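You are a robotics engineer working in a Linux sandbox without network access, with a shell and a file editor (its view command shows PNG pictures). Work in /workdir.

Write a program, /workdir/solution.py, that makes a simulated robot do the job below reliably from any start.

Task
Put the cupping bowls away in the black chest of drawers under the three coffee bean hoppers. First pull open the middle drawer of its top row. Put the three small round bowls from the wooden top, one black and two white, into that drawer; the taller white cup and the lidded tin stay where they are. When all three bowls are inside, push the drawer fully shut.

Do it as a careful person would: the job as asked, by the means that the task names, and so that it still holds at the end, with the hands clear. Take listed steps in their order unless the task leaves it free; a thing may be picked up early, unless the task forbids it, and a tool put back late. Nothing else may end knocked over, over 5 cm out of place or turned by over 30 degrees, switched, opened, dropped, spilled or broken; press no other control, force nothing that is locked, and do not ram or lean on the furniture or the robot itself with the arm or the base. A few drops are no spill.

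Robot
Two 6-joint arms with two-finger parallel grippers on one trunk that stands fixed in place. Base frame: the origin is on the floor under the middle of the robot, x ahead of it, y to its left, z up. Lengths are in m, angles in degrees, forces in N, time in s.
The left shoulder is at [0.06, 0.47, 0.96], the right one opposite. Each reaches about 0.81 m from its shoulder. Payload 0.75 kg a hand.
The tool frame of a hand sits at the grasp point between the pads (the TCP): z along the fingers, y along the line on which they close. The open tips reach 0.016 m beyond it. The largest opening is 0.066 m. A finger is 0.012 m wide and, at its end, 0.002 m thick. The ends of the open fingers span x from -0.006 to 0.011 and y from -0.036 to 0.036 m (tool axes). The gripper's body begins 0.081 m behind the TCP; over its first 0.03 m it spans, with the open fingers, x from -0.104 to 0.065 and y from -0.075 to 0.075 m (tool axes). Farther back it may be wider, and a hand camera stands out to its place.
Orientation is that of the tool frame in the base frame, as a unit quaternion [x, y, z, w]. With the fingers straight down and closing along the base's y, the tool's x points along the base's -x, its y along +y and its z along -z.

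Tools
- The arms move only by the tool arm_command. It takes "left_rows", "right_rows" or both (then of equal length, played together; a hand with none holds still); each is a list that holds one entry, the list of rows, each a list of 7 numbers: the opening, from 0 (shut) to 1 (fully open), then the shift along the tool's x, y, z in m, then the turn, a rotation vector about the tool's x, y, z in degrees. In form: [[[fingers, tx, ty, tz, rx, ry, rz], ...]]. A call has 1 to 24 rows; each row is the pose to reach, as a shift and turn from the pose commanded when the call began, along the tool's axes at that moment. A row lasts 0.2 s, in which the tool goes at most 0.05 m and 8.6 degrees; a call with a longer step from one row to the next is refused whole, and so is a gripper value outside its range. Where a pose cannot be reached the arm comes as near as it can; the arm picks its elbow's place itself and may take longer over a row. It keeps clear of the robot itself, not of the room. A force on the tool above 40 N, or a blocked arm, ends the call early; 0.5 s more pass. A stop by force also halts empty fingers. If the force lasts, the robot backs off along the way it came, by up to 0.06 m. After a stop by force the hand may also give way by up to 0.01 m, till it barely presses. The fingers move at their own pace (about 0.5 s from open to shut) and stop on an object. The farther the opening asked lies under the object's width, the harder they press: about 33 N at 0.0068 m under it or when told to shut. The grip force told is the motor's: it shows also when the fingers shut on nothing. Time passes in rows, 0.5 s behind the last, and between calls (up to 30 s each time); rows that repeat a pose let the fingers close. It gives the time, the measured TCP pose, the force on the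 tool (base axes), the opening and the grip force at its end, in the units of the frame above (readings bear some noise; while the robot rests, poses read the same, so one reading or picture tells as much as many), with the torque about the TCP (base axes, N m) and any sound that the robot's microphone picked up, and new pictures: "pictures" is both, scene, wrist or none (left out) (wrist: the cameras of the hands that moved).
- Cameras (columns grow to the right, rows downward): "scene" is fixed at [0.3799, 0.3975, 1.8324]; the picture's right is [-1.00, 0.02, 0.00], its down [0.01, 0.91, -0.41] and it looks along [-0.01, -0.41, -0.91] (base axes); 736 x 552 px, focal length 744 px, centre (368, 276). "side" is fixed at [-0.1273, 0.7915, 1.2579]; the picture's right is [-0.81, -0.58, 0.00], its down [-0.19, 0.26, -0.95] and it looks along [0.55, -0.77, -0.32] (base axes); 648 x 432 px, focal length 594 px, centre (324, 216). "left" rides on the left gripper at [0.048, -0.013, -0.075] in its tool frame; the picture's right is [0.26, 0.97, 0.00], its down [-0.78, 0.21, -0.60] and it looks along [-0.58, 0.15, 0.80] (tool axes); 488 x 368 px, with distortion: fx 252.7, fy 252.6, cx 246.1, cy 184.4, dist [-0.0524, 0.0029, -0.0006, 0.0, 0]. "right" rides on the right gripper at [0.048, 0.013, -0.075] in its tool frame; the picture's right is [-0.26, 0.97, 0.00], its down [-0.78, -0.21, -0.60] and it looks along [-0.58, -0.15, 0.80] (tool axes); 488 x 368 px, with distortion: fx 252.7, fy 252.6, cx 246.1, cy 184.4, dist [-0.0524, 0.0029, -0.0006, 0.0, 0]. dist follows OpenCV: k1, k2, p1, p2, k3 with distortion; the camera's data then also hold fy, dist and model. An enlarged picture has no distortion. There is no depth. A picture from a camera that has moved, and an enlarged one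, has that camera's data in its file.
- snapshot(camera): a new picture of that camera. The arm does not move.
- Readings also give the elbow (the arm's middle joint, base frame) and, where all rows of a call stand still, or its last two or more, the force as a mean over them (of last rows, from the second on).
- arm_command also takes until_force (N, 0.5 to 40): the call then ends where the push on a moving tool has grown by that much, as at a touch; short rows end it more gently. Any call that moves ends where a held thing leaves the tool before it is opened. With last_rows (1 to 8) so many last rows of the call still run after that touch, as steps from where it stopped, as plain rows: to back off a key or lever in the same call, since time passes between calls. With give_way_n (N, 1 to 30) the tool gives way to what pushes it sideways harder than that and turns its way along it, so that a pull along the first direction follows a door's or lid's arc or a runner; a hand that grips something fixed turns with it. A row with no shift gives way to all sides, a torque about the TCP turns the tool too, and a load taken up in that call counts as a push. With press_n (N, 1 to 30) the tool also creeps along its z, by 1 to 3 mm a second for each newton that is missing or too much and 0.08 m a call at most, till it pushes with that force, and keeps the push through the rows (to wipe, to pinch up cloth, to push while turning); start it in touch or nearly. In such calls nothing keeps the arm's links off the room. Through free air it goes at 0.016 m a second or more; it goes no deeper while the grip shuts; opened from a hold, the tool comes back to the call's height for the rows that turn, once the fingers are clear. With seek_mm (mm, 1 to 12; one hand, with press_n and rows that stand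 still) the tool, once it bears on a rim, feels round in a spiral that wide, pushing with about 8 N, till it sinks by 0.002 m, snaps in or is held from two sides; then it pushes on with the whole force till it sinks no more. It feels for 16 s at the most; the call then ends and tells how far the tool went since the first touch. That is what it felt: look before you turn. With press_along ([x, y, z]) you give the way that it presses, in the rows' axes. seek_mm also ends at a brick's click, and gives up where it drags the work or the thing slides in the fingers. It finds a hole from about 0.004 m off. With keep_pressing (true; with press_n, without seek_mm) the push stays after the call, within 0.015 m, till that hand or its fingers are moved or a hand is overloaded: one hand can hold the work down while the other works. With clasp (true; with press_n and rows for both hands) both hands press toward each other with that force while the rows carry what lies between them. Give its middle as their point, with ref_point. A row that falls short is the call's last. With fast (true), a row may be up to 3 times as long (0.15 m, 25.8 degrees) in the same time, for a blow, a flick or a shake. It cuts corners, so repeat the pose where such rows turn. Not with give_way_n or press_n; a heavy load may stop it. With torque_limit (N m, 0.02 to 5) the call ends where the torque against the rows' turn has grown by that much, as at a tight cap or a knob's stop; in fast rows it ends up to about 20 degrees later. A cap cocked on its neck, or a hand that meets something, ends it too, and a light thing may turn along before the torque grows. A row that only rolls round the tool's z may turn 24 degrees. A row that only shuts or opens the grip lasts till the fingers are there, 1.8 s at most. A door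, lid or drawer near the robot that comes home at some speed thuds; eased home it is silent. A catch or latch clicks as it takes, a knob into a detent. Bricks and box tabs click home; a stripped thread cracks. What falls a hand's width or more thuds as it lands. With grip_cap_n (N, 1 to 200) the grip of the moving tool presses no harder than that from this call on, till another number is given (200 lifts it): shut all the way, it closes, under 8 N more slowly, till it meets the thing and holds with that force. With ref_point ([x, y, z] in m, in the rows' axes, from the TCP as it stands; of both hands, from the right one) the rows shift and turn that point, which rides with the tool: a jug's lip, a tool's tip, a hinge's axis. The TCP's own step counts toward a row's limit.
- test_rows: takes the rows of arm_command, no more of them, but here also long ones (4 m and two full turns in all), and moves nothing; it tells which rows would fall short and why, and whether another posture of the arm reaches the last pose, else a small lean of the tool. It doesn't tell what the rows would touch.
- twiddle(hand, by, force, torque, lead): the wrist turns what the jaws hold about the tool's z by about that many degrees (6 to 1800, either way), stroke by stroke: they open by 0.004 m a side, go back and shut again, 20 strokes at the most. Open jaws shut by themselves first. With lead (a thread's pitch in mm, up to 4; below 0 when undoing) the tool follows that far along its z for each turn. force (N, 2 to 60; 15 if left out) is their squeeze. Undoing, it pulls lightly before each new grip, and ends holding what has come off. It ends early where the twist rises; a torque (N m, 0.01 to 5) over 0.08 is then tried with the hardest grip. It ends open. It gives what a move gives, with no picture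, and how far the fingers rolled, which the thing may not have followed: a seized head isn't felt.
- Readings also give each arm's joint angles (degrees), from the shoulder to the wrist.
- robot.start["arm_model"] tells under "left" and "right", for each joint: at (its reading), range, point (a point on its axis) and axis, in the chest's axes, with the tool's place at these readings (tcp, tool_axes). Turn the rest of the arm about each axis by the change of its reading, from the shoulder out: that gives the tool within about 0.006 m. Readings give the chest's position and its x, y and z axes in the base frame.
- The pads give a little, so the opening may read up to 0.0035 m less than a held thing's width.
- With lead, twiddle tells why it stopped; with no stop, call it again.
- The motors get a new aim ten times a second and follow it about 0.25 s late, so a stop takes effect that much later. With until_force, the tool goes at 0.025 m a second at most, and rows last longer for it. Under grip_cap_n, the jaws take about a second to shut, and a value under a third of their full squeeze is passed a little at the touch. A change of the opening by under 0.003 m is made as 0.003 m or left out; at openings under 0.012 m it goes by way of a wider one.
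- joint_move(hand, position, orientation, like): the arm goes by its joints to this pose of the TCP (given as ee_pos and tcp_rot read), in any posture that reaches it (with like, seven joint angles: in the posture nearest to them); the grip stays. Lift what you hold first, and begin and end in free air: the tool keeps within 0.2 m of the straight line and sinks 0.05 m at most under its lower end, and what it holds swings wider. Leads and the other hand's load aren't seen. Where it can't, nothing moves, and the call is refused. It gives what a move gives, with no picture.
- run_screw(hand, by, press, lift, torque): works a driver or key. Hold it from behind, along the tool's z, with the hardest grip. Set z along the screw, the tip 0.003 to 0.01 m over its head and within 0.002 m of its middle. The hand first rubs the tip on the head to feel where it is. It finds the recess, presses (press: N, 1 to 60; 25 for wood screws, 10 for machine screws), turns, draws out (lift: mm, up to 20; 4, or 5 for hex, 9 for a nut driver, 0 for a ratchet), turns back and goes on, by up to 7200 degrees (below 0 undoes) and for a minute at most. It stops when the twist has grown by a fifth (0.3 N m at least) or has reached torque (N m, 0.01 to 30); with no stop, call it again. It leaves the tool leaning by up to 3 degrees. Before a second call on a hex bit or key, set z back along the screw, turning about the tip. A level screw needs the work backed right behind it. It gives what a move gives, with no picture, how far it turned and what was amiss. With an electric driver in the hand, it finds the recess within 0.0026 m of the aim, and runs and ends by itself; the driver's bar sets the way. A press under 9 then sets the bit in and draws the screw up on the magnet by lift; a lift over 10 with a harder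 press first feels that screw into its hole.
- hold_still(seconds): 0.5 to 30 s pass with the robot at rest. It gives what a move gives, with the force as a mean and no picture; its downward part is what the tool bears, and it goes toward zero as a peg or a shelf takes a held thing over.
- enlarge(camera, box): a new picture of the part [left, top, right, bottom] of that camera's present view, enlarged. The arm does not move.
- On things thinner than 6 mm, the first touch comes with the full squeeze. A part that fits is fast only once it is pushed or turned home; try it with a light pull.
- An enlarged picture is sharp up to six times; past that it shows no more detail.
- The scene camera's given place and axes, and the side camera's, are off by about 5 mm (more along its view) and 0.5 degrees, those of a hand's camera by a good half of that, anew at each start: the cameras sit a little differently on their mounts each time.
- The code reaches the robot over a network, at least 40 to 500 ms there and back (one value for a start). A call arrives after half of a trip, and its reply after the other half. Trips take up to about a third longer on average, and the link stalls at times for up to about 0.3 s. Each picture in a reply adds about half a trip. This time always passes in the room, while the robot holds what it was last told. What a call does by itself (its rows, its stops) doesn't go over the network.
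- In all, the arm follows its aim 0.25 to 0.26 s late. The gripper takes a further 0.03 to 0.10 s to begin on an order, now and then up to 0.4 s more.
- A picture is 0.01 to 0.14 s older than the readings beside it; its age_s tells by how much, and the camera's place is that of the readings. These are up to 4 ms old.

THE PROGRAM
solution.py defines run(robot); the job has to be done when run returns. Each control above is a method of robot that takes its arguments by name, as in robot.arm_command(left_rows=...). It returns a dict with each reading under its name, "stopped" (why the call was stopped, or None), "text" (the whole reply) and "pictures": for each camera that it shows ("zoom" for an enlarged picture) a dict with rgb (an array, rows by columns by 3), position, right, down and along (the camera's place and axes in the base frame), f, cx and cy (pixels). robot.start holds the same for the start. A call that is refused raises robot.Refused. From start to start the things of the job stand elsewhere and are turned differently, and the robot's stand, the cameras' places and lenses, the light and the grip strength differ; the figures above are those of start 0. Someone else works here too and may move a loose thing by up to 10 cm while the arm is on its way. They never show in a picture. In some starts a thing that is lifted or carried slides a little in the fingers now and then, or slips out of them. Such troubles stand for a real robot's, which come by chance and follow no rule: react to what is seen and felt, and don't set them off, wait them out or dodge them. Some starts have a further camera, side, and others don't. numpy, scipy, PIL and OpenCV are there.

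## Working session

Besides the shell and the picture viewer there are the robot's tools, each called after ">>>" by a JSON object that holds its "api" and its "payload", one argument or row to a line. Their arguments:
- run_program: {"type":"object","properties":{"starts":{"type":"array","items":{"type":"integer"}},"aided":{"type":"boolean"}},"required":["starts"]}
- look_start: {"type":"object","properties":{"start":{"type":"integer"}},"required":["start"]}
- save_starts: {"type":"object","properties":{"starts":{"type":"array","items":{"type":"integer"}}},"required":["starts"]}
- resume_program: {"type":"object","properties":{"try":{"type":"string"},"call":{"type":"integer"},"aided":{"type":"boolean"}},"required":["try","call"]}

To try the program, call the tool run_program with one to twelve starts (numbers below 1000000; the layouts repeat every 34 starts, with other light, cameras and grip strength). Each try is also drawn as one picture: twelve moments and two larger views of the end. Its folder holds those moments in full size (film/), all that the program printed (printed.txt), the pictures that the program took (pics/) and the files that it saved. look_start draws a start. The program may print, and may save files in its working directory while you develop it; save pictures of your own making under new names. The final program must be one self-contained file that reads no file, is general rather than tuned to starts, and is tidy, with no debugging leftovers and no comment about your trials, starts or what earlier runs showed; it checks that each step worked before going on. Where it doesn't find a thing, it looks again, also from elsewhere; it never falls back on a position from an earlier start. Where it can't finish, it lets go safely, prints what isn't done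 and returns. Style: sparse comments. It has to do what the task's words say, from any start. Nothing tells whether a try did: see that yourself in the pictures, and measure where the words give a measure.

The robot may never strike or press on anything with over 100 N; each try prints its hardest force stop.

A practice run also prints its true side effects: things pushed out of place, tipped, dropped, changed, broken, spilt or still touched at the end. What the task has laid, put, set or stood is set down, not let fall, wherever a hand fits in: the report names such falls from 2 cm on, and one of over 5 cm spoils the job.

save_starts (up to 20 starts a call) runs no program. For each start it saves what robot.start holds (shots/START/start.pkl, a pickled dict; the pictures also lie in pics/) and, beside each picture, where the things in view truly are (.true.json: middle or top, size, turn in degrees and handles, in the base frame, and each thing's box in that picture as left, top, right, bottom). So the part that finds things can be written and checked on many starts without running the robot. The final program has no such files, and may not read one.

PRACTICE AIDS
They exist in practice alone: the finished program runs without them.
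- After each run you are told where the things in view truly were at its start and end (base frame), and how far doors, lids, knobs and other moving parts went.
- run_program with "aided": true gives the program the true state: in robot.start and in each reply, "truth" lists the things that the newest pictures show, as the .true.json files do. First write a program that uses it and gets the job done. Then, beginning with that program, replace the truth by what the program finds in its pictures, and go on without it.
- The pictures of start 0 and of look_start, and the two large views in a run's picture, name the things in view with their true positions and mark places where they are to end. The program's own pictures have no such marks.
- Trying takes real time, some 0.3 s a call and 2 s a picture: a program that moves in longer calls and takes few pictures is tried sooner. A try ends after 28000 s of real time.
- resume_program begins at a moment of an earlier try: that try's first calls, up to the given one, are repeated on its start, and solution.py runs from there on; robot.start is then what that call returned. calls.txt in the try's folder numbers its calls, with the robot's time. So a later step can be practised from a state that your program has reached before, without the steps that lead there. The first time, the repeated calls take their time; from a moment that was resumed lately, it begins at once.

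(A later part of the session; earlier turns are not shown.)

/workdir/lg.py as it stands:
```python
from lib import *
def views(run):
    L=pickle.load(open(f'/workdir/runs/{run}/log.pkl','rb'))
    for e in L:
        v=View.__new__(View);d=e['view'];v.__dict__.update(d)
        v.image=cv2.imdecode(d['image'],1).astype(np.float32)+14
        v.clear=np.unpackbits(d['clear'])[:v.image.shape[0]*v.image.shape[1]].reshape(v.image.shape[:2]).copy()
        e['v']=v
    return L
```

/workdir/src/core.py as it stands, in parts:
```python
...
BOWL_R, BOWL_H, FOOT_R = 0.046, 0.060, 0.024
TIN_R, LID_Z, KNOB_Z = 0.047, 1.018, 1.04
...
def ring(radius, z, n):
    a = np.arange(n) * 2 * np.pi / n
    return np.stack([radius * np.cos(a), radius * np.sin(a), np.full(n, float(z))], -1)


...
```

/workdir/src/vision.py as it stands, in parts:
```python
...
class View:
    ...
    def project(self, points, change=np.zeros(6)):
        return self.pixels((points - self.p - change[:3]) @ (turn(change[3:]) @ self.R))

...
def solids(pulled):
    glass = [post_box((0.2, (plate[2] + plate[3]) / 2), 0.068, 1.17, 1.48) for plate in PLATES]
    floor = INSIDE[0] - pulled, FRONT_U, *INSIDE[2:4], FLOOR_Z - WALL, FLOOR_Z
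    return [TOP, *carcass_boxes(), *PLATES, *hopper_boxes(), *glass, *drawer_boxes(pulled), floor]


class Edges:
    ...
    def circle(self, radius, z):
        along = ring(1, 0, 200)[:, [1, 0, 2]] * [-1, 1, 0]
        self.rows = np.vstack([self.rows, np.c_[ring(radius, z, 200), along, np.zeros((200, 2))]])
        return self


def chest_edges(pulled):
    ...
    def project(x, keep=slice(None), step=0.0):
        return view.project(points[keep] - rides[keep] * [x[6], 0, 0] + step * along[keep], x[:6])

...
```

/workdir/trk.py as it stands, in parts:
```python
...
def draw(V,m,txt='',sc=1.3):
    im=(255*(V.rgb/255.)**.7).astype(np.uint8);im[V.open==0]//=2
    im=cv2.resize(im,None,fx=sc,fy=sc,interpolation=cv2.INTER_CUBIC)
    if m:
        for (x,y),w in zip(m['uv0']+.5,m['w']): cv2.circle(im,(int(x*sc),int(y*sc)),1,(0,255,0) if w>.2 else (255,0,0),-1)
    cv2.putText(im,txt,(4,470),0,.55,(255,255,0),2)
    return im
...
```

```bash
cd /workdir && cat src/plan.py
```

```text
# ---------------------------------------------------------------- planning

LEAN, PINCH_R, PINCH_DEPTH = rad(11), 0.043, 0.003
WIDE, AJAR, LIFT = 0.6, 0.3, 0.025
TILTS, LEANS, FAR_LEANS = rad(np.arange(-48, 49, 8)), rad(np.arange(-14, 15, 7)), rad(np.arange(0, 36, 7))
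Plan = namedtuple("Plan", "worth gap path detail")


class Grip:
    """A bowl pinched at its rim: the side of the jaws it hangs on, and the hand's tilt and lean when it is level."""

    def __init__(self, side, tilt, lean=None, p=None):
        self.side, self.tilt, self.lean = side, tilt, side * LEAN if lean is None else lean
        self.R = np.swapaxes(attitude(0, self.lean, tilt), -1, -2)
        self.p = self.R @ [0, side * PINCH_R, PINCH_DEPTH] if p is None else p
        self.points = placed(BOWL, self.p, self.R)


class Arm:
    """Joint readings of one arm against the true poses of its hand in the furniture frame."""

    def __init__(self, hand, belief):
        self.hand, self.belief, self.shoulder, self.body = hand, belief, SHOULDER[hand], body(hand)

    def pose(self, q):
        place = self.belief.place
        p, R = forward(self.shoulder, q + self.belief.offsets(self.hand))[:2]
        return place.local(p), place.R.T @ R

    def joints(self, p, R):
        place = self.belief.place
        return inverse(self.shoulder, place.base(p), place.R @ R) - self.belief.offsets(self.hand)

    def skeleton(self, q):
        joints = forward(self.shoulder, q + self.belief.offsets(self.hand))[2:]
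        return [self.belief.place.local(x) for x in (self.shoulder + 0 * joints[0], *joints)]

    def shape(self, opening):
        return np.vstack([self.body, fingers(opening)])

    def clearance(self, room, q, points, pose=None):
        p, R = pose or self.pose(q)
        shoulder, elbow, wrist = self.skeleton(q)
        t = np.linspace(0, 1, 9)[:, None]
        links = elbow[..., None, :] + np.concatenate([t * (wrist - elbow)[..., None, :],
                                                      t[2::2] * 0.55 * (shoulder - elbow)[..., None, :]], -2)
        ends = placed(np.array([(-0.11, 0, -0.115), (-0.07, 0, -0.14), (0, 0.07, -0.09), (0, -0.07, -0.09)]), p, R)
        return np.minimum.reduce([room.distance(placed(points, p, R)).min(-1), room.distance(links).min(-1) - 0.025,
                                  segment_distance(ends, elbow, wrist).min(-1) - 0.035,
                                  segment_distance(ends, shoulder, elbow).min(-1) - 0.06])

    def judge(self, room, p, R, points):
        """Clearance at each pose, with the joints' room to move counted as a distance too."""
        q = self.joints(p, R)
        slack = np.minimum(0.012 + 0.15 * joint_room(q), 0.05 * (q[..., 2] - Q_LOW[2]))
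        gap = np.minimum(self.clearance(room, q, points, (p, R)), slack)
        return np.where(joint_room(q) < 0, np.minimum(gap, 0.3 * joint_room(q)), gap), q


def soft_min(gaps, softness=0.004):
    least = gaps.min(-1)
    return least - softness * np.log(np.exp((least[..., None] - gaps) / softness).sum(-1))


def jumps(q):
    return np.maximum(np.abs(np.diff(q, axis=-2)).max((-1, -2)) - 0.7, 0) * 0.1


def between(keys, counts):
    parts = [keys[..., :1, :]]
    for k, count in enumerate(counts):
        t = np.arange(1, count + 1)[:, None] / count
        parts.append(keys[..., k:k + 1, :] * (1 - t) + keys[..., k + 1:k + 2, :] * t)
    return np.concatenate(parts, -2)


class Search:
    """Differential evolution over build(parameters) -> worth, gap, joint path.

    The parameters from index calm on begin near the middle of their range."""
    SIZE = 70

    def __init__(self, build, bounds, rng, calm=None, seed=None):
        self.build, self.rng = build, rng
        self.low, self.high = np.array(bounds, float).T
        herd = rng.uniform(-1, 1, (6 * self.SIZE, len(bounds)))
        if calm is not None:
            herd[:, calm:] *= rng.uniform(0, 0.6, (len(herd), 1))
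        herd = (self.low + self.high) / 2 + herd * (self.high - self.low) / 2
        if seed is not None:
            near = rng.normal(0, 0.05, (self.SIZE, len(bounds))) * np.linspace(0, 1, self.SIZE)[:, None] ** 0.5
            herd[:self.SIZE] = np.clip(seed + near * (self.high - self.low), self.low, self.high)
        values = np.concatenate([build(part)[0] for part in np.split(herd, 6)])
        best = np.argsort(-values)[:self.SIZE]
        self.herd, self.values = herd[best], values[best]

    def run(self, rounds):
        herd, values, rng, size = self.herd, self.values, self.rng, self.SIZE
        for _ in range(rounds):
            leaders = herd[np.argsort(-values)[rng.integers(size // 5, size=size)]]
            a, b = herd[rng.integers(size, size=(2, size))]
            trial = herd + rng.uniform(0.3, 0.9, (size, 1)) * (leaders - herd + a - b)
            trial = np.clip(np.where(rng.random(herd.shape) < 0.85, trial, herd), self.low, self.high)
            tried = self.build(trial)[0]
            better = tried > values
            herd[better], values[better] = trial[better], tried[better]
        best = herd[np.argmax(values)].copy()
        worth, gap, path = self.build(best[None])
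        return Plan(float(worth[0]), float(gap[0]), path[0], best)


def best_of(plans):
    return max(plans, key=lambda plan: plan.worth)


def race(searches, rounds=(20, 25, 45)):
    """Runs the searches side by side, dropping the worse half at each stage."""
    for count in rounds:
        ranked = sorted(((search.run(count), search) for search in searches), key=lambda pair: -pair[0].worth)
        searches = [search for _, search in ranked[:(len(ranked) + 1) // 2]]
    return ranked[0][0]


def both_ways(limit):
    return -limit, limit


def pick_poses(at, side, yaw, lean, tilt):
    """The hand on its way to the rim, on it, and lifted."""
    yaw, lean, tilt = np.broadcast_arrays(yaw, lean, tilt)
    R = attitude(yaw, side * (LEAN + lean), tilt)
    p = np.r_[at, TOP_Z + BOWL_H - PINCH_DEPTH] - side * PINCH_R * rot(2, yaw)[..., 1]
    p = p - side * 0.025 * np.maximum(lean - LEANS[-1], 0)[..., None] * R[..., 1]
    back = unit(UP - R[..., 2])
    return np.stack([p + 0.065 * back, p + 0.033 * back, p, p + LIFT * UP], -2), R[..., None, :, :]


def pick_choices(arm, room, at, side, tilts=TILTS, far=False):
    """The best way to the rim for each tilt; the room must not hold this bowl.

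    For a far bowl the hand may lean so much that the bowl tips toward it as the jaws shut."""
    leans, enough, care = (FAR_LEANS, 0.012, 0.15) if far else (LEANS, 0.024, 1.0)
    tilt, yaw, lean = np.meshgrid(tilts, rad(np.arange(0, 360, 9)), leans, indexing="ij")
    tilt, yaw, lean = (x.reshape(len(tilts), -1) for x in (tilt, yaw, lean))
    p, R = pick_poses(at, side, yaw, lean, tilt)
    R = np.broadcast_to(R, p.shape + (3,))
    q = arm.joints(p, R)
    gap = 0.3 * joint_room(q).min(-1)
    for k, usable in enumerate(gap > 0):
        gap[k, usable] = arm.judge(room, p[k, usable], R[k, usable], arm.shape(WIDE))[0].min(-1)
    worth = np.minimum(gap, enough) + 0.05 * gap - care * (0.08 * lean ** 2 + 0.004 * tilt ** 2) - jumps(q)
    return [Plan(worth[k, n], gap[k, n], q[k, n], (side, yaw[k, n], lean[k, n], tilt[k, n]))
            for k, n in enumerate(worth.argmax(1))]


CORNERS = np.array([(-0.092, 0.057), (-0.092, -0.057)])


def spare_room(at, stowed, to_come):
    """The gap that a bowl at this place leaves to the places where later bowls go in easily."""
    if to_come == 0:
        return np.full(len(at), 0.05)
    if to_come == 2:
        return norm(at[:, None] - CORNERS).min(-1) - 2 * BOWL_R
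    easy = level_grid(-0.094, -0.05, -0.058, 0.06, 0, 0.0145).reshape(-1, 3)[:, :2]
    gaps = norm(at[:, None] - easy) - 0.008
    for other in stowed:
        gaps = np.minimum(gaps, norm(easy - other) + 0.006)
    return gaps.max(-1) - 2 * BOWL_R


def resting(at, level, grip, R):
    """Where the TCP is when the held bowl, in that attitude, touches down with its foot at the given place."""
    foot = (R @ (grip.p - BOWL_H * grip.R[..., 2])[..., None])[..., 0]
    lowest = (grip.points * R[..., None, 2, :]).sum(-1).min(-1)
    return np.c_[at - foot[:, :2], level - lowest]


def stow_search(arm, room, stowed, to_come, rng, side, yaws, picks=None, grip=None, seed=None, half=0):
    """A way out of the drawer from the floor up, for a held bowl or together with the grip to take."""
    shape, ajar = arm.shape(0.08), fingers(AJAR, FINGER[FINGER[:, 2] > -0.03])
    short = [TRAVEL - arm.belief.place.widest, 0]

    def build(x):
        side, at, yaw, tilt, tip, aside, first_turn, rise, leave = np.split(x, [1, 3, 4, 5, 7, 9, 12, 18], axis=1)
        held = grip or Grip(side[0, 0], tilt[:, 0])
        angles = np.c_[yaw, held.lean + tip[:, 0], held.tilt + tip[:, 1]]
        first = np.c_[resting(at, FLOOR_Z, held, attitude(*angles.T)), angles]
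        second = first + np.c_[(rot(2, yaw[:, 0])[:, :2, :2] @ aside[..., None])[..., 0], 0 * yaw + 0.024, first_turn]
        third = second + rise
        last = third + np.insert(leave, 2, TOP_Z + BOWL_H + 0.015 - third[:, 2], axis=1)
        keys = np.stack([first, second, third, last], 1)
        way = between(keys, (2, 5, 5))
        p, R = way[..., :3], attitude(*np.moveaxis(way[..., 3:], -1, 0))
        hand, q = arm.judge(room, p, R, shape)
        gaps = np.c_[hand, room.distance(placed(held.points[..., None, :, :], p, R)).min(-1) + 0.005,
                     room.distance(placed(ajar, p[:, :3], R[:, :3])).min(-1) + 0.007,
                     room.distance(np.c_[at, 0 * yaw + FLOOR_Z + BOWL_H - 0.01]) - BOWL_R + 0.005,
                     spare_room(at - short, stowed, to_come) + 0.004]
        if picks:
            gaps = np.c_[gaps, np.interp(held.tilt, TILTS, [pick.worth for pick in picks]) - 0.002]
        strain = 0.03 * (tip ** 2).sum(1) + 0.004 * (np.diff(keys[..., 3:], axis=1) ** 2).sum((1, 2))
        return soft_min(gaps) - strain - jumps(q), gaps.min(1), q

    bounds = [(side, side), (-0.105, 0.05), (-0.068 * (half <= 0), 0.068 * (half >= 0)), yaws, TILTS[[0, -1]]]
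    bounds += map(both_ways, [0.36, 0.25, 0.025, 0.006, 0.2, 0.15, 0.2, 0.07, 0.05])
    bounds += [(0.03, 0.09), *map(both_ways, [0.8, 0.3, 0.4, 0.05, 0.06, 0.6, 0.35, 0.35])]
    return Search(build, bounds, rng, calm=5, seed=seed)


QUARTERS = [(yaw - 0.9, yaw + 0.9) for yaw in rad([45, 135, 225, 315])]


def stow_plan(arm, room, stowed, to_come, rng, picks=None, grip=None, half=0):
    sides = [grip.side] if grip else [1, -1]
    return race([stow_search(arm, room, stowed, to_come, rng, side, yaws, picks and picks[side], grip, half=half)
                 for side in sides for yaws in QUARTERS])


def route(arm, room, start, goal, opening, rng, grip=None):
    """A short way with room to spare; a held bowl stays level, low, and over the top or the drawer."""
    points = arm.shape(opening) if grip is None else np.vstack([arm.shape(opening), grip.points])
    count = int(np.clip(np.abs(goal - start).max() / 0.2, 4, 9))
    thirds = np.linspace(start, goal, 4)

    def build(x):
        q = between(thirds + np.pad(x.reshape(-1, 2, 6), ((0, 0), (1, 1), (0, 0))), [count] * 3)
        p, R = arm.pose(q)
        gaps = np.minimum(arm.clearance(room, q, points, (p, R)), 0.03 + 0.2 * joint_room(q))
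        toll = 1 + (np.maximum(0.045 - gaps, 0) / 0.012) ** 3 + (np.maximum(STRETCHED - q[..., 2], 0) / 0.15) ** 2
        if grip:
            u, v, z = np.moveaxis(p + R @ grip.p, -1, 0)
            off = np.minimum(np.maximum(0.025 - u, np.abs(v) - 0.43), np.maximum(-0.12 - u, np.abs(v) - 0.08))
            slant = np.arccos(np.clip(R[..., 2, :] @ grip.R[:, 2], -1, 1))
            toll += (np.maximum(off, 0) / 0.012) ** 2 + (slant / 0.2) ** 4 + (np.maximum(z - 0.99, 0) / 0.03) ** 2
        steps = norm(np.diff(p, axis=1)) + 0.06 * norm(np.diff(q, axis=1))
        return -(steps * (toll[:, 1:] + toll[:, :-1])).sum(1), gaps.min(1), q

    needed = min(0.012, arm.clearance(room, thirds[::3], points).min() - 0.004)
    for scale in (0.5, 0.9, 1.3):
        bounds = [both_ways(scale * limit) for limit in (0.7, 0.8, 0.9, 1.2, 0.9, 1.2) * 2]
        path = resample(Search(build, bounds, rng, calm=0, seed=np.zeros(12)).run(int(70 * scale)).path, 0.012)
        if arm.clearance(room, path, points).min() > needed and joint_room(path).min() > min(
                joint_room(thirds).min(), 0) - 0.08:
            return path
    return None


def viewpoint(arm, lens, room, start, targets, weights, boxes, rng):
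    """Joints near the present ones at which the hand's camera sees the targets from above."""
    points = arm.shape(1.0)

    def build(q):
        p, R = arm.pose(q)
        eye = (p + R @ lens.p)[:, None]
        seen = lens.shows(lens.project((targets - p[:, None]) @ R)) & ~hidden(eye, targets, boxes)
        steep = np.clip((unit(eye - targets)[..., 2] - 0.25) / 0.45, 0, 1)
        near = np.clip(np.minimum(norm(eye - targets) / 0.15, 0.35 / norm(eye - targets)), 0, 1)
        aimed = (unit(targets - eye) * (R @ lens.R[:, 2])[:, None]).sum(-1).mean(1)
        gap = arm.clearance(room, q, points, (p, R))
        worth = (seen * steep * near) @ weights / weights.sum() + 0.1 * aimed - 0.02 * ((q - start) ** 2).sum(1)
        return worth - 40 * np.maximum(0.033 - gap, 0) - 3 * np.maximum(0.95 - p[:, 2], 0), gap, q

    bounds = np.c_[Q_LOW + 0.12, Q_HIGH - 0.12]
    bounds[2, 0] = STRETCHED
    return race([Search(build, bounds, rng) for _ in range(3)], (20, 30))


def stroke_worth(arm, room, drawer, p, R, pulled, opening, gain):
    """Rates a hand that works on the moving drawer, which only the ends of its fingers may touch."""
    points = arm.shape(opening)
    gaps, q = arm.judge(room, p, R, points)
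    riding = placed(points[points[:, 2] < -0.025], p + pulled[..., None] * [1, 0, 0], R)
    gaps = np.minimum(gaps, drawer.distance(riding).min(-1) + 0.003)
    worth = gain + 0.5 * np.minimum(gaps, 0.022).mean(1) + 2 * np.minimum(gaps.min(1) - 0.007, 0)
    return worth + 0.2 * np.minimum(gaps.min(1), 0.02) - jumps(q), gaps.min(1), q


def pull_plan(arm, room, drawer, pulled, rng):
    """Way in, grip on the handle's bar, pull as far as the arm has room, and way out."""
    along = np.r_[0, 0, np.linspace(0, 1, 9), 1]
    back, left = np.r_[0.09, 0.04, np.zeros(9), 0.032], arm.belief.place.widest - pulled

    def build(x):
        side, v, dip, swing, more_dip, more_swing, reach = np.split(x, 7, axis=1)
        R = rot(1, -dip - more_dip * along) @ attitude(side * np.pi / 2, 0, side * (swing + more_swing * along))
        out = pulled + reach * along
        p = np.stack(np.broadcast_arrays(-out, v, HANDLE_Z), -1) - back[:, None] * R[..., 2]
        strain = 0.03 * (dip - 1.05) ** 2 + 0.008 * swing ** 2 + 0.008 * more_dip ** 2 + 0.04 * more_swing ** 2 + v ** 2
        return stroke_worth(arm, room, drawer, p, R, out, WIDE, (0.4 * reach - strain)[:, 0])

    bounds = [(-0.025, 0.025), (0.85, 1.3), (-0.6, 0.6), (-0.6, 0.2), (-0.3, 0.3), (0.0, left)]
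    return race([Search(build, [(side, side), *bounds], rng) for side in (1, -1)], (25, 25))


def shove_plan(arm, room, drawer, pulled, way, rng):
    """A stroke with the shut fingers: inward on the front (way 1), or outward on the wall behind it (way -1)."""
    along = np.r_[0, 0, np.linspace(0, 1, 9), 1, 1]
    off, back = np.r_[0.014, 0.014, np.zeros(9), 0.02, 0.03], np.r_[0.055, np.zeros(11), 0.055] + 0.016
    face, edge = (PANEL[0], PANEL[5]) if way > 0 else (INSIDE[0], INSIDE[5])
    left = pulled if way > 0 else max(arm.belief.place.widest - pulled, 0)
    ends = fingers(0, FINGER[FINGER[:, 2] > -0.03]) - [0, 0, 0.016]

    def build(x):
        first, change, (v, z, reach) = x[:, None, :3], x[:, None, 3:6], np.split(x[:, 6:], 3, axis=1)
        roll, dip, swing = np.moveaxis(first + change * along[:, None], -1, 0)
        R = rot(1, -way * dip) @ rot(0, swing) @ attitude(roll, 0, 0)
        ahead, _, above = np.moveaxis(ends @ np.swapaxes(R, -1, -2), -1, 0)
        touch = (way * ahead - np.maximum(z[..., None] + above - edge, 0)).max(-1)
        out = pulled - way * reach * along
        p = np.stack(np.broadcast_arrays(face - out - way * (off + touch), v, z), -1) - back[:, None] * R[..., 2]
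        strain = 0.002 * (change[:, 0] ** 2).sum(1) + 0.004 * (swing ** 2).mean(1) + 0.3 * v[:, 0] ** 2
        return stroke_worth(arm, room, drawer, p, R, out, 0.0,
                            0.07 * reach[:, 0] - strain - 0.01 * np.maximum(0.5 - dip, 0).mean(1))

    bounds = [(0.0, 1.4), (-0.8, 0.8), (-0.9, 0.9), (-0.7, 0.9), (-0.6, 0.6), (-0.08, 0.08),
              (0.826, 0.84) if way > 0 else (0.815, 0.828), (min(0.05, left), left)]
    return race([Search(build, [rolls, *bounds], rng) for rolls in QUARTERS], (20, 25, 25))


SPOTS = [np.array([0.058, v]) for v in np.arange(-0.34, 0.13, 0.045)]


def relay_hop(tables, final):
    """The first move on the best way from place 0 to a place where the last grip is good.

    tables[hand] holds the worth of each grip at each place; gives the worth, the hand, the place and the grip."""
    onward, best = np.r_[-1, final[1:]], (-1.0,)
    for _ in range(3):
        further = onward.copy()
        for hand, table in tables.items():
            move, rest = np.minimum(table[:, None], table[None]), onward[None, :, None]
            worth = np.minimum(move, rest) + 0.1 * np.minimum(np.maximum(move, rest), 0.024) - 0.004
            best = max(best, (worth[0].max(), hand, *np.unravel_index(np.argmax(worth[0]), worth[0].shape)))
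            further[1:] = np.maximum(further[1:], worth[1:].max((1, 2)))
        onward = further
    return best
```

```bash
cd /workdir && ls runs/028_start3019 && cat runs/028_start3019/log.txt | cut -c1-220 | tail -120
```

```text
calls.txt
film
film.png
log.pkl
log.txt
pics
printed.txt
solution.py
 258.6   plan viewpoint w 675 gap 35 [0.54, 0.38, 1.05, 0.95, 0.97, 1.28]
 258.6    route ends [35, 35] ('gap', 35, 'len', 488) [31, 22, 60, 55, 55, 73]
 267.1    mv r at [8, -339, 1173] err [1, 1, -9] [-1, 1, 0] F [-19, -12, -10] w 66 lead [2, -1, -11, 6, -7, 0] el 60 
 267.1   look 29 right sc 53 chg [2, 13, -18] [-38, -46, 27] pulled 215 place [487, 287] -0.3 off [9, 13, -6, -30, 1, -42]
 267.1     rounds [([0.28, 0.27], [169, -351])]
 267.1     rounds []
 267.1  bowls [[169, -351]] tin [288, -206] base [[654, -65]]
 267.1 TAKE right 0 1 0.8377580409572782
 267.1    route ends [35, 35] ('gap', 35, 'len', 205) [34, 32, 65, -19, 32, 65]
 271.9    mv r at [141, -402, 1012] err [-1, 2, -4] [0, 0, 0] F [3, 2, 6] w 40 lead [1, -5, 3, -5, -7, -5] el 65 
 271.9   look 30 right sc 19 chg [2, -7, -10] [-4, 15, -10] pulled 215 place [488, 288] -0.1 off [1, 21, -9, -18, 10, -54]
 271.9     near -0.02 [160, -341] moved [-9, 10]
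Trying again: the bowl is no longer where it was seen
 271.9 PARK right
 271.9    route ends [35, 35] ('gap', 35, 'len', 534) [0, -30, 105, 0, 105, 0]
 276.7    mv r at [-232, -763, 1125] err [-2, 1, 0] [0, 0, 0] F [10, 2, 8] w 66 lead [-7, -9, 0, 1, 4, -5] el 105 
 276.7 SURVEY left
 276.7   look 31 scene sc 88 chg [0, 4, -1] [-1, 0, 0] pulled 214 place [488, 288] -0.1 off 
 276.7   plan viewpoint w 647 gap 35 [-0.51, 0.33, 1.05, -0.89, 1.04, -1.32]
 276.7    route ends [35, 35] ('gap', 35, 'len', 480) [-30, 19, 60, -51, 60, -76]
 285.0    mv l at [3, -220, 1186] err [1, 2, 1] [0, -1, 0] F [-18, 11, -11] w 66 lead [-4, 1, -14, -3, -3, -6] el 60 
 285.0   look 32 left sc 18 chg [1, -1, -2] [2, -2, -3] pulled 214 place [488, 288] -0.1 off [-16, 2, 1, 41, -16, -18]
 285.0     rounds [([0.28, 0.21], [169, -350])]
 285.0     rounds [([0.12, 0.31], [288, -206])]
 285.0  bowls [[169, -350]] tin [288, -206] base [[656, -62]]
 285.0   plan stow_plan w 9 gap 16 [1.0, -0.09, -0.05, 3.55, 0.19, -0.18, 0.02, -0.01, -0.0]
 285.0 RELAY 0.001
 285.0   hop (np.float64(0.009186743577468362), 'right', np.int64(3), np.int64(12))
 285.0 PARK left
 285.0    route ends [35, 35] ('gap', 35, 'len', 477) [0, -30, 105, 0, 105, 0]
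 295.1    mv l at [-228, 194, 1127] err [2, 4, 0] [0, 0, 0] F [10, -1, 8] w 66 lead [-4, -11, 0, 3, 6, -3] el 105 
 295.1 SURVEY right
 295.1   look 33 scene sc 87 chg [0, 4, -1] [-1, 0, 0] pulled 214 place [488, 288] -0.1 off 
 295.1   plan viewpoint w 667 gap 35 [0.52, 0.33, 1.08, 1.01, 0.95, 1.38]
 295.1    route ends [35, 35] ('gap', 35, 'len', 486) [30, 19, 62, 58, 55, 79]
 303.6    mv r at [11, -348, 1192] err [0, 0, 5] [0, -1, 0] F [-19, -12, -10] w 66 lead [1, -4, -7, 5, -5, 3] el 62 
 303.6   look 34 right sc 46 chg [0, 4, -2] [-2, -4, -1] pulled 214 place [488, 288] -0.1 off [0, 22, -11, -18, 10, -54]
 303.6     rounds [([0.28, 0.29], [169, -351])]
 303.6     rounds []
 303.6  bowls [[169, -351]] tin [288, -206] base [[657, -63]]
 303.6 TAKE right 0 1 0.8377580409572782
 303.6    route ends [35, 35] ('gap', 35, 'len', 227) [35, 32, 64, -20, 32, 65]
 308.6    mv r at [142, -404, 1016] err [0, -1, 0] [0, 0, 0] F [4, 4, 7] w 40 lead [2, -2, -4, -4, -1, -4] el 65 
 308.6   look 35 right sc 20 chg [0, -1, -2] [-1, 3, -2] pulled 214 place [488, 288] -0.1 off [0, 23, -11, -17, 10, -56]
 308.6     near -0.03 [169, -336] moved [0, 15]
Trying again: the bowl is no longer where it was seen
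 308.6 PARK right
 308.6    route ends [35, 35] ('gap', 35, 'len', 534) [0, -30, 105, 0, 105, 0]
 313.3    mv r at [-230, -765, 1126] err [0, 0, 1] [0, 0, 0] F [9, 1, 8] w 66 lead [-2, -9, 2, 2, 2, -1] el 105 
 313.3 SURVEY left
 313.3   look 36 scene sc 87 chg [0, 3, -1] [-1, 0, 0] pulled 214 place [488, 288] -0.1 off 
 313.3   plan viewpoint w 648 gap 35 [-0.6, 0.29, 1.05, -0.33, 0.98, -1.74]
 313.3    route ends [35, 35] ('gap', 35, 'len', 467) [-35, 17, 60, -19, 56, -100]
 321.4    mv l at [18, -199, 1167] err [-2, -2, 0] [0, 0, 0] F [-16, 12, -10] w 66 lead [-2, 1, -16, -1, -2, -5] el 60 
 321.4   look 37 left sc 52 chg [0, -1, 0] [2, 0, -2] pulled 214 place [488, 288] -0.1 off [-16, 2, 0, 41, -15, -18]
 321.4     rounds [([0.28, 0.21], [169, -350])]
 321.4     rounds []
 321.4  bowls [[169, -350]] tin [288, -206] base [[656, -62]]
 321.4   plan stow_plan w 9 gap 16 [1.0, -0.09, -0.05, 3.58, 0.36, -0.18, -0.03, -0.01, -0.0]
 321.4 RELAY 0.001
 321.4   hop (np.float64(0.009287681470308723), 'right', np.int64(3), np.int64(12))
 321.4 PARK left
 321.4    route ends [35, 35] ('gap', 35, 'len', 466) [0, -30, 105, 0, 105, 0]
 331.0    mv l at [-231, 188, 1129] err [0, -2, 1] [0, 0, 0] F [9, -1, 10] w 66 lead [2, -12, 4, 6, 3, 5] el 105 
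 331.0 SURVEY right
 331.0   look 38 scene sc 88 chg [0, 3, -1] [-1, 0, 0] pulled 214 place [488, 288] -0.1 off 
 331.0   plan viewpoint w 669 gap 35 [0.52, 0.34, 1.07, 1.02, 0.96, 1.39]
 331.0    route ends [35, 35] ('gap', 35, 'len', 489) [30, 19, 61, 59, 55, 80]
 339.4    mv r at [12, -347, 1182] err [0, -1, -5] [-1, 1, 0] F [-18, -12, -10] w 66 lead [2, -3, -10, 6, -5, 0] el 61 
 339.4   look 39 right sc 48 chg [-2, 3, 0] [-2, -3, -2] pulled 214 place [488, 288] -0.1 off [0, 23, -12, -18, 10, -56]
 339.4     rounds [([0.28, 0.28], [169, -351])]
 339.4     rounds []
 339.4  bowls [[169, -351]] tin [288, -206] base [[657, -63]]
 339.4 TAKE right 0 1 0.8377580409572782
 339.4    route ends [35, 35] ('gap', 35, 'len', 220) [35, 32, 64, -20, 32, 65]
 344.3    mv r at [142, -404, 1015] err [0, -1, -1] [0, 0, 0] F [5, 4, 7] w 40 lead [4, -2, 0, -15, -4, 6] el 65 
 344.3   look 40 right sc 21 chg [0, -1, -1] [0, 2, -2] pulled 214 place [488, 288] -0.1 off [-1, 23, -12, -18, 11, -56]
 344.3     near -0.02 [168, -334] moved [-1, 16]
Trying again: the bowl is no longer where it was seen
 344.3 PARK right
 344.3    route ends [35, 35] ('gap', 35, 'len', 535) [0, -30, 105, 0, 105, 0]
 349.1    mv r at [-228, -763, 1124] err [2, 1, -2] [0, 0, 0] F [10, 1, 9] w 66 lead [-2, -12, 0, 2, 5, 1] el 105 
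 349.1 SURVEY left
 349.1   look 41 scene sc 87 chg [0, 3, -1] [-1, 0, 0] pulled 214 place [488, 288] -0.1 off 
 349.1   plan viewpoint w 657 gap 35 [-0.61, 0.25, 1.12, -0.28, 0.88, -1.93]
 349.1    route ends [35, 35] ('gap', 35, 'len', 461) [-35, 14, 64, -16, 51, -110]
 357.9    mv l at [25, -190, 1177] err [-1, -1, 1] [0, 0, 0] F [-15, 11, -10] w 66 lead [-3, 2, -16, 2, -1, -6] el 64 
 357.9   look 42 left sc 50 chg [0, -2, -1] [2, -2, -2] pulled 214 place [488, 288] -0.1 off [-15, 2, 0, 41, -15, -17]
 357.9     rounds [([0.28, 0.23], [169, -350])]
 357.9     rounds []
 357.9  bowls [[169, -350]] tin [288, -206] base [[656, -62]]
 357.9   plan stow_plan w 9 gap 16 [1.0, -0.09, -0.05, 3.6, 0.29, -0.18, 0.02, -0.01, -0.0]
 357.9 RELAY 0.001
 357.9   hop (np.float64(0.009219283232719859), 'right', np.int64(3), np.int64(12))
 357.9 PARK left
 357.9    route ends [35, 35] ('gap', 35, 'len', 464) [0, -30, 105, 0, 105, 0]
 368.6    mv l at [-231, 189, 1127] err [-1, -1, 0] [0, 0, 0] F [9, -2, 9] w 66 lead [5, -9, 2, 5, 3, 8] el 105 
 368.6 SURVEY right
 368.6   look 43 scene sc 88 chg [0, 3, -1] [-1, 0, 0] pulled 214 place [488, 288] -0.1 off 
 368.6   plan viewpoint w 669 gap 35 [0.53, 0.33, 1.1, 1.04, 0.95, 1.34]
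 368.6    route ends [35, 35] ('gap', 35, 'len', 486) [30, 19, 63, 60, 55, 77]
 377.4    mv r at [9, -345, 1182] err [0, 0, 0] [0, 1, 0] F [-18, -11, -10] w 66 lead [3, -4, -5, 7, -9, -2] el 63 
 377.4   look 44 right sc 49 chg [-2, 2, 0] [-2, -2, -2] pulled 214 place [488, 288] -0.1 off [-1, 23, -12, -18, 11, -56]
 377.4     rounds [([0.28, 0.27], [169, -351])]
 377.4     rounds []
 377.4  bowls [[169, -351]] tin [288, -206] base [[657, -63]]
 377.4 TAKE right 0 1 0.8377580409572782
 377.4    route ends [35, 35] ('gap', 35, 'len', 223) [35, 32, 64, -20, 32, 65]
 382.3    mv r at [143, -403, 1018] err [1, 1, 3] [-1, -1, 1] F [5, 3, 6] w 40 lead [2, -3, 1, -10, -5, 4] el 64 
 382.3   look 45 right sc 20 chg [0, -1, -1] [2, 4, -2] pulled 214 place [488, 288] -0.1 off [-1, 24, -13, -17, 11, -56]
 382.3     near -0.02 [169, -337] moved [0, 14]
Trying again: the bowl is no longer where it was seen
 382.3 PARK right
 382.3    route ends [35, 35] ('gap', 35, 'len', 536) [0, -30, 105, 0, 105, 0]
 387.1    mv r at [-231, -762, 1128] err [-2, 2, 2] [0, 0, 0] F [10, 1, 10] w 66 lead [-6, -10, 4, 3, 1, -5] el 105 
 387.1 PARK left
 387.1    route ends [35, 35] ('gap', 35, 'len', 1) [0, -30, 105, 0, 105, 0]
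 388.4    mv l at [-233, 192, 1125] err [-3, 2, -2] [0, 1, 0] F [-8, -2, -10] w 66 lead [3, 3, -11, 0, 0, 5] el 105 
Not done: the bowl is no longer where it was seen. 2 of 3 bowls are in the drawer, which stands 0.214 m open.
cpu 120 looks 46 MB 278
```

```bash
cd /workdir && grep -nE "look|near|hop|TAKE|SURVEY" runs/028_start3019/log.txt | cut -c1-170 | head -70; cat lib.py; ls runs | wc -l; ls runs | sed 's/_start.*//' | sort | uniq -c
```

```text
13:  15.6   look 0 left sc 88 chg [-4, 8, -5] [27, -33, -2] pulled 4 place [485, 293] -0.3 off [-9, -9, 15, 37, -21, -9]
14:  15.6 SURVEY left
15:  15.6   look 1 scene sc 87 chg [0, -5, 1] [2, 0, 0] pulled 4 place [485, 293] -0.3 off 
19:  27.2   look 2 left sc 52 chg [-3, -8, -4] [5, 1, -4] pulled 4 place [486, 295] -0.3 off [-11, -5, 11, 38, -20, -10]
27:  37.3   look 3 left sc 45 chg [-1, -3, -2] [-7, -8, -3] pulled 0 place [487, 293] -0.2 off [-14, -2, 6, 41, -17, -15]
30:  40.6   look 4 left sc 39 chg [0, 0, -1] [-1, -2, 1] pulled 0 place [487, 292] -0.2 off [-14, 0, 4, 41, -17, -15]
53:  70.2   look 5 left sc 96 chg [-1, 4, -1] [-2, 0, 0] pulled 193 place [487, 291] -0.1 off [-14, -2, 6, 40, -16, -16]
58:  77.2   look 6 left sc 19 chg [3, 4, 1] [7, 0, -7] pulled 193 place [486, 290] -0.0 off [-15, -1, 4, 42, -16, -18]
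73:  97.9   look 7 left sc 75 chg [-5, 1, 1] [0, -2, 0] pulled 217 place [487, 289] -0.0 off [-15, 0, 2, 42, -15, -18]
74:  97.9 SURVEY left
75:  97.9   look 8 scene sc 81 chg [0, 7, -1] [-2, 0, -1] pulled 215 place [487, 289] -0.0 off 
79: 106.9   look 9 left sc 39 chg [-3, -6, -5] [4, -4, 1] pulled 215 place [487, 289] -0.0 off [-15, 1, 2, 42, -15, -18]
84: 106.9 TAKE left 0 1.0 0.7119930743284757
87: 117.3   look 10 left sc 21 chg [0, -1, 1] [-1, -5, 2] pulled 215 place [488, 290] -0.1 off [-15, 0, 3, 42, -16, -18]
88: 117.3     near 0.47 [64, -104] moved [-1, 1]
93: 123.0   look 11 left sc 23 chg [0, 0, 1] [0, -4, 2] pulled 215 place [488, 290] -0.1 off [-14, 0, 3, 42, -16, -17]
94: 123.0     near 0.4 [65, -104] moved [1, 0]
99: 129.3   look 12 left sc 4 chg [0, 0, 0] [0, 0, 0] pulled 215 place [488, 290] -0.1 off [-14, 0, 3, 42, -16, -17]
104: 135.6   look 13 left sc 24 chg [1, 0, 0] [-5, 1, 1] pulled 215 place [488, 289] -0.1 off [-14, 0, 2, 41, -16, -18]
108: 141.2   look 14 left sc 10 chg [2, 3, -2] [-9, -1, -2] pulled 215 place [488, 289] -0.0 off [-15, 0, 2, 41, -16, -18]
119: 159.6   look 15 scene sc 81 chg [0, 6, -1] [-2, 0, 0] pulled 214 place [488, 289] -0.0 off 
124: 163.1   look 16 left sc 110 chg [0, 0, -1] [0, -1, 1] pulled 214 place [488, 289] -0.0 off [-15, 0, 2, 41, -16, -18]
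127: 163.1 SURVEY left
128: 163.1   look 17 scene sc 81 chg [0, 6, -1] [-2, 0, 0] pulled 214 place [488, 289] -0.0 off 
132: 170.9   look 18 left sc 71 chg [-1, -2, -2] [2, -1, -1] pulled 214 place [488, 289] -0.0 off [-15, 0, 2, 41, -16, -18]
140: 170.9 TAKE left 0 -1.0 0.4549563456472401
143: 186.8   look 19 left sc 37 chg [-1, -1, -1] [1, -1, 1] pulled 214 place [488, 289] -0.0 off [-15, 0, 2, 41, -16, -18]
144: 186.8     near 0.2 [88, -224] moved [0, 1]
147: 190.8   look 20 left sc 28 chg [1, -1, 0] [2, 4, 3] pulled 214 place [488, 289] -0.0 off [-15, 1, 2, 41, -16, -18]
148: 190.8     near 0.15 [87, -225] moved [-1, -1]
154: 197.8   look 21 left sc 0 chg [0, 0, 0] [0, 0, 0] pulled 214 place [488, 289] -0.0 off [-15, 1, 2, 41, -16, -18]
159: 209.8   look 22 left sc 20 chg [-1, 0, 0] [-1, -2, -1] pulled 214 place [488, 289] -0.0 off [-14, 1, 1, 41, -16, -18]
162: 214.4   look 23 left sc 2 chg [0, 3, -1] [4, -2, -4] pulled 214 place [488, 289] -0.0 off [-14, 1, 1, 41, -16, -18]
172: 231.5   look 24 scene sc 87 chg [0, 6, -1] [-2, 0, 0] pulled 214 place [488, 289] -0.0 off 
177: 235.8   look 25 left sc 50 chg [-1, -1, 0] [9, 2, 4] pulled 217 place [488, 289] -0.0 off [-14, 1, 1, 41, -16, -18]
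180: 235.8 SURVEY left
181: 235.8   look 26 scene sc 88 chg [0, 5, 0] [-2, 0, 0] pulled 215 place [488, 289] -0.0 off 
185: 243.3   look 27 left sc 39 chg [-2, -4, -3] [3, -4, 0] pulled 215 place [488, 289] -0.0 off [-14, 1, 1, 41, -16, -18]
191: 243.3   hop (np.float64(0.007988554304154431), 'right', np.int64(3), np.int64(12))
195: 258.6 SURVEY right
196: 258.6   look 28 scene sc 88 chg [0, 4, -1] [-1, 0, 0] pulled 214 place [488, 289] -0.0 off 
200: 267.1   look 29 right sc 53 chg [2, 13, -18] [-38, -46, 27] pulled 215 place [487, 287] -0.3 off [9, 13, -6, -30, 1, -42]
204: 267.1 TAKE right 0 1 0.8377580409572782
207: 271.9   look 30 right sc 19 chg [2, -7, -10] [-4, 15, -10] pulled 215 place [488, 288] -0.1 off [1, 21, -9, -18, 10, -54]
208: 271.9     near -0.02 [160, -341] moved [-9, 10]
213: 276.7 SURVEY left
214: 276.7   look 31 scene sc 88 chg [0, 4, -1] [-1, 0, 0] pulled 214 place [488, 288] -0.1 off 
218: 285.0   look 32 left sc 18 chg [1, -1, -2] [2, -2, -3] pulled 214 place [488, 288] -0.1 off [-16, 2, 1, 41, -16, -18]
224: 285.0   hop (np.float64(0.009186743577468362), 'right', np.int64(3), np.int64(12))
228: 295.1 SURVEY right
229: 295.1   look 33 scene sc 87 chg [0, 4, -1] [-1, 0, 0] pulled 214 place [488, 288] -0.1 off 
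233: 303.6   look 34 right sc 46 chg [0, 4, -2] [-2, -4, -1] pulled 214 place [488, 288] -0.1 off [0, 22, -11, -18, 10, -54]
237: 303.6 TAKE right 0 1 0.8377580409572782
240: 308.6   look 35 right sc 20 chg [0, -1, -2] [-1, 3, -2] pulled 214 place [488, 288] -0.1 off [0, 23, -11, -17, 10, -56]
241: 308.6     near -0.03 [169, -336] moved [0, 15]
246: 313.3 SURVEY left
247: 313.3   look 36 scene sc 87 chg [0, 3, -1] [-1, 0, 0] pulled 214 place [488, 288] -0.1 off 
251: 321.4   look 37 left sc 52 chg [0, -1, 0] [2, 0, -2] pulled 214 place [488, 288] -0.1 off [-16, 2, 0, 41, -15, -18]
257: 321.4   hop (np.float64(0.009287681470308723), 'right', np.int64(3), np.int64(12))
261: 331.0 SURVEY right
262: 331.0   look 38 scene sc 88 chg [0, 3, -1] [-1, 0, 0] pulled 214 place [488, 288] -0.1 off 
266: 339.4   look 39 right sc 48 chg [-2, 3, 0] [-2, -3, -2] pulled 214 place [488, 288] -0.1 off [0, 23, -12, -18, 10, -56]
270: 339.4 TAKE right 0 1 0.8377580409572782
273: 344.3   look 40 right sc 21 chg [0, -1, -1] [0, 2, -2] pulled 214 place [488, 288] -0.1 off [-1, 23, -12, -18, 11, -56]
274: 344.3     near -0.02 [168, -334] moved [-1, 16]
279: 349.1 SURVEY left
280: 349.1   look 41 scene sc 87 chg [0, 3, -1] [-1, 0, 0] pulled 214 place [488, 288] -0.1 off 
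284: 357.9   look 42 left sc 50 chg [0, -2, -1] [2, -2, -2] pulled 214 place [488, 288] -0.1 off [-15, 2, 0, 41, -15, -17]
290: 357.9   hop (np.float64(0.009219283232719859), 'right', np.int64(3), np.int64(12))
294: 368.6 SURVEY right
import os,sys,pickle,time
os.environ.setdefault('OMP_NUM_THREADS','1');os.environ.setdefault('OPENBLAS_NUM_THREADS','1')
for _f in ['core','vision','plan','task']:
    if os.path.exists(f'/workdir/src/{_f}.py'): exec(compile(open(f'/workdir/src/{_f}.py').read(),f'/workdir/src/{_f}.py','exec'))
from dev import load,tile
np.set_printoptions(linewidth=200,suppress=True)
STARTS=sorted(int(d) for d in os.listdir('/workdir/shots'))
def qread(r,h): return rad(r[h+'_joint angles'])[[0,1,3,4,5,6]]*([-1,1,1,-1,1,-1] if h=='left' else 1)
def draw(view,edges=None,boxes=None,rounds=(),txt='',sc=1.,z=.96):
    im=(255*np.clip((view.image-14)/255.,0,1)**.7).astype(np.uint8);im[view.clear==0]//=2
    im=cv2.resize(im,None,fx=sc,fy=sc,interpolation=cv2.INTER_CUBIC)
    def dots(P,c):
        uv=view.project(P)
        for x,y in (uv[view.shows(uv)]+.5)*sc: cv2.circle(im,(int(x),int(y)),1,c,-1)
    if edges is not None:
        P=edges.rows[::4,:3];dots(P[~hidden(view.p,P,boxes)],(0,255,0))
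    for r in rounds:
        dots(ring(BOWL_R,z,24)+[*r.at,0],(255,0,0));x,y=view.project(np.r_[r.at,z])*sc
        cv2.putText(im,f'{r.score:.2f}/{r.shown:.1f}/{r.spot:.1f}',(int(np.clip(x-50,0,2000)),int(np.clip(y,10,2000))),0,.45,(0,0,255),2)
    cv2.putText(im,txt,(4,im.shape[0]-6),0,.55,(255,255,0),2);return im
107
      1 003
      1 004
      2 005
      1 006
      1 007
      4 008
      1 009
      1 012
      4 013
      1 014
      1 015
      1 016
     12 017
     10 018
     10 019
     10 020
     10 021
      1 022
      3 023
      3 024
     12 025
      4 026
     12 027
      1 028
```

```bash
cd /workdir && cat > t22.py <<'E'
from lg import *
L=views('028_start3019')
ims=[]
for k in (29,30):
    e=L[k];v=e['v'];at=e['bowls'][0]
    im=draw(v,chest_edges(e['pulled']),solids(e['pulled']),sc=1.5)
    for x,y in v.project(ring(BOWL_R,.96,48)+[*at,0])*1.5: cv2.circle(im,(int(x),int(y)),1,(255,0,0),-1)
    for x,y in v.project(ring(TIN_R,LID_Z,48)+[*e['tin'],0])*1.5: cv2.circle(im,(int(x),int(y)),1,(0,0,255),-1)
    ims.append(im)
cv2.imwrite('view/f3019b.png',np.hstack(ims)[...,::-1])
E
python3 t22.py
```

```text
(no output)
```

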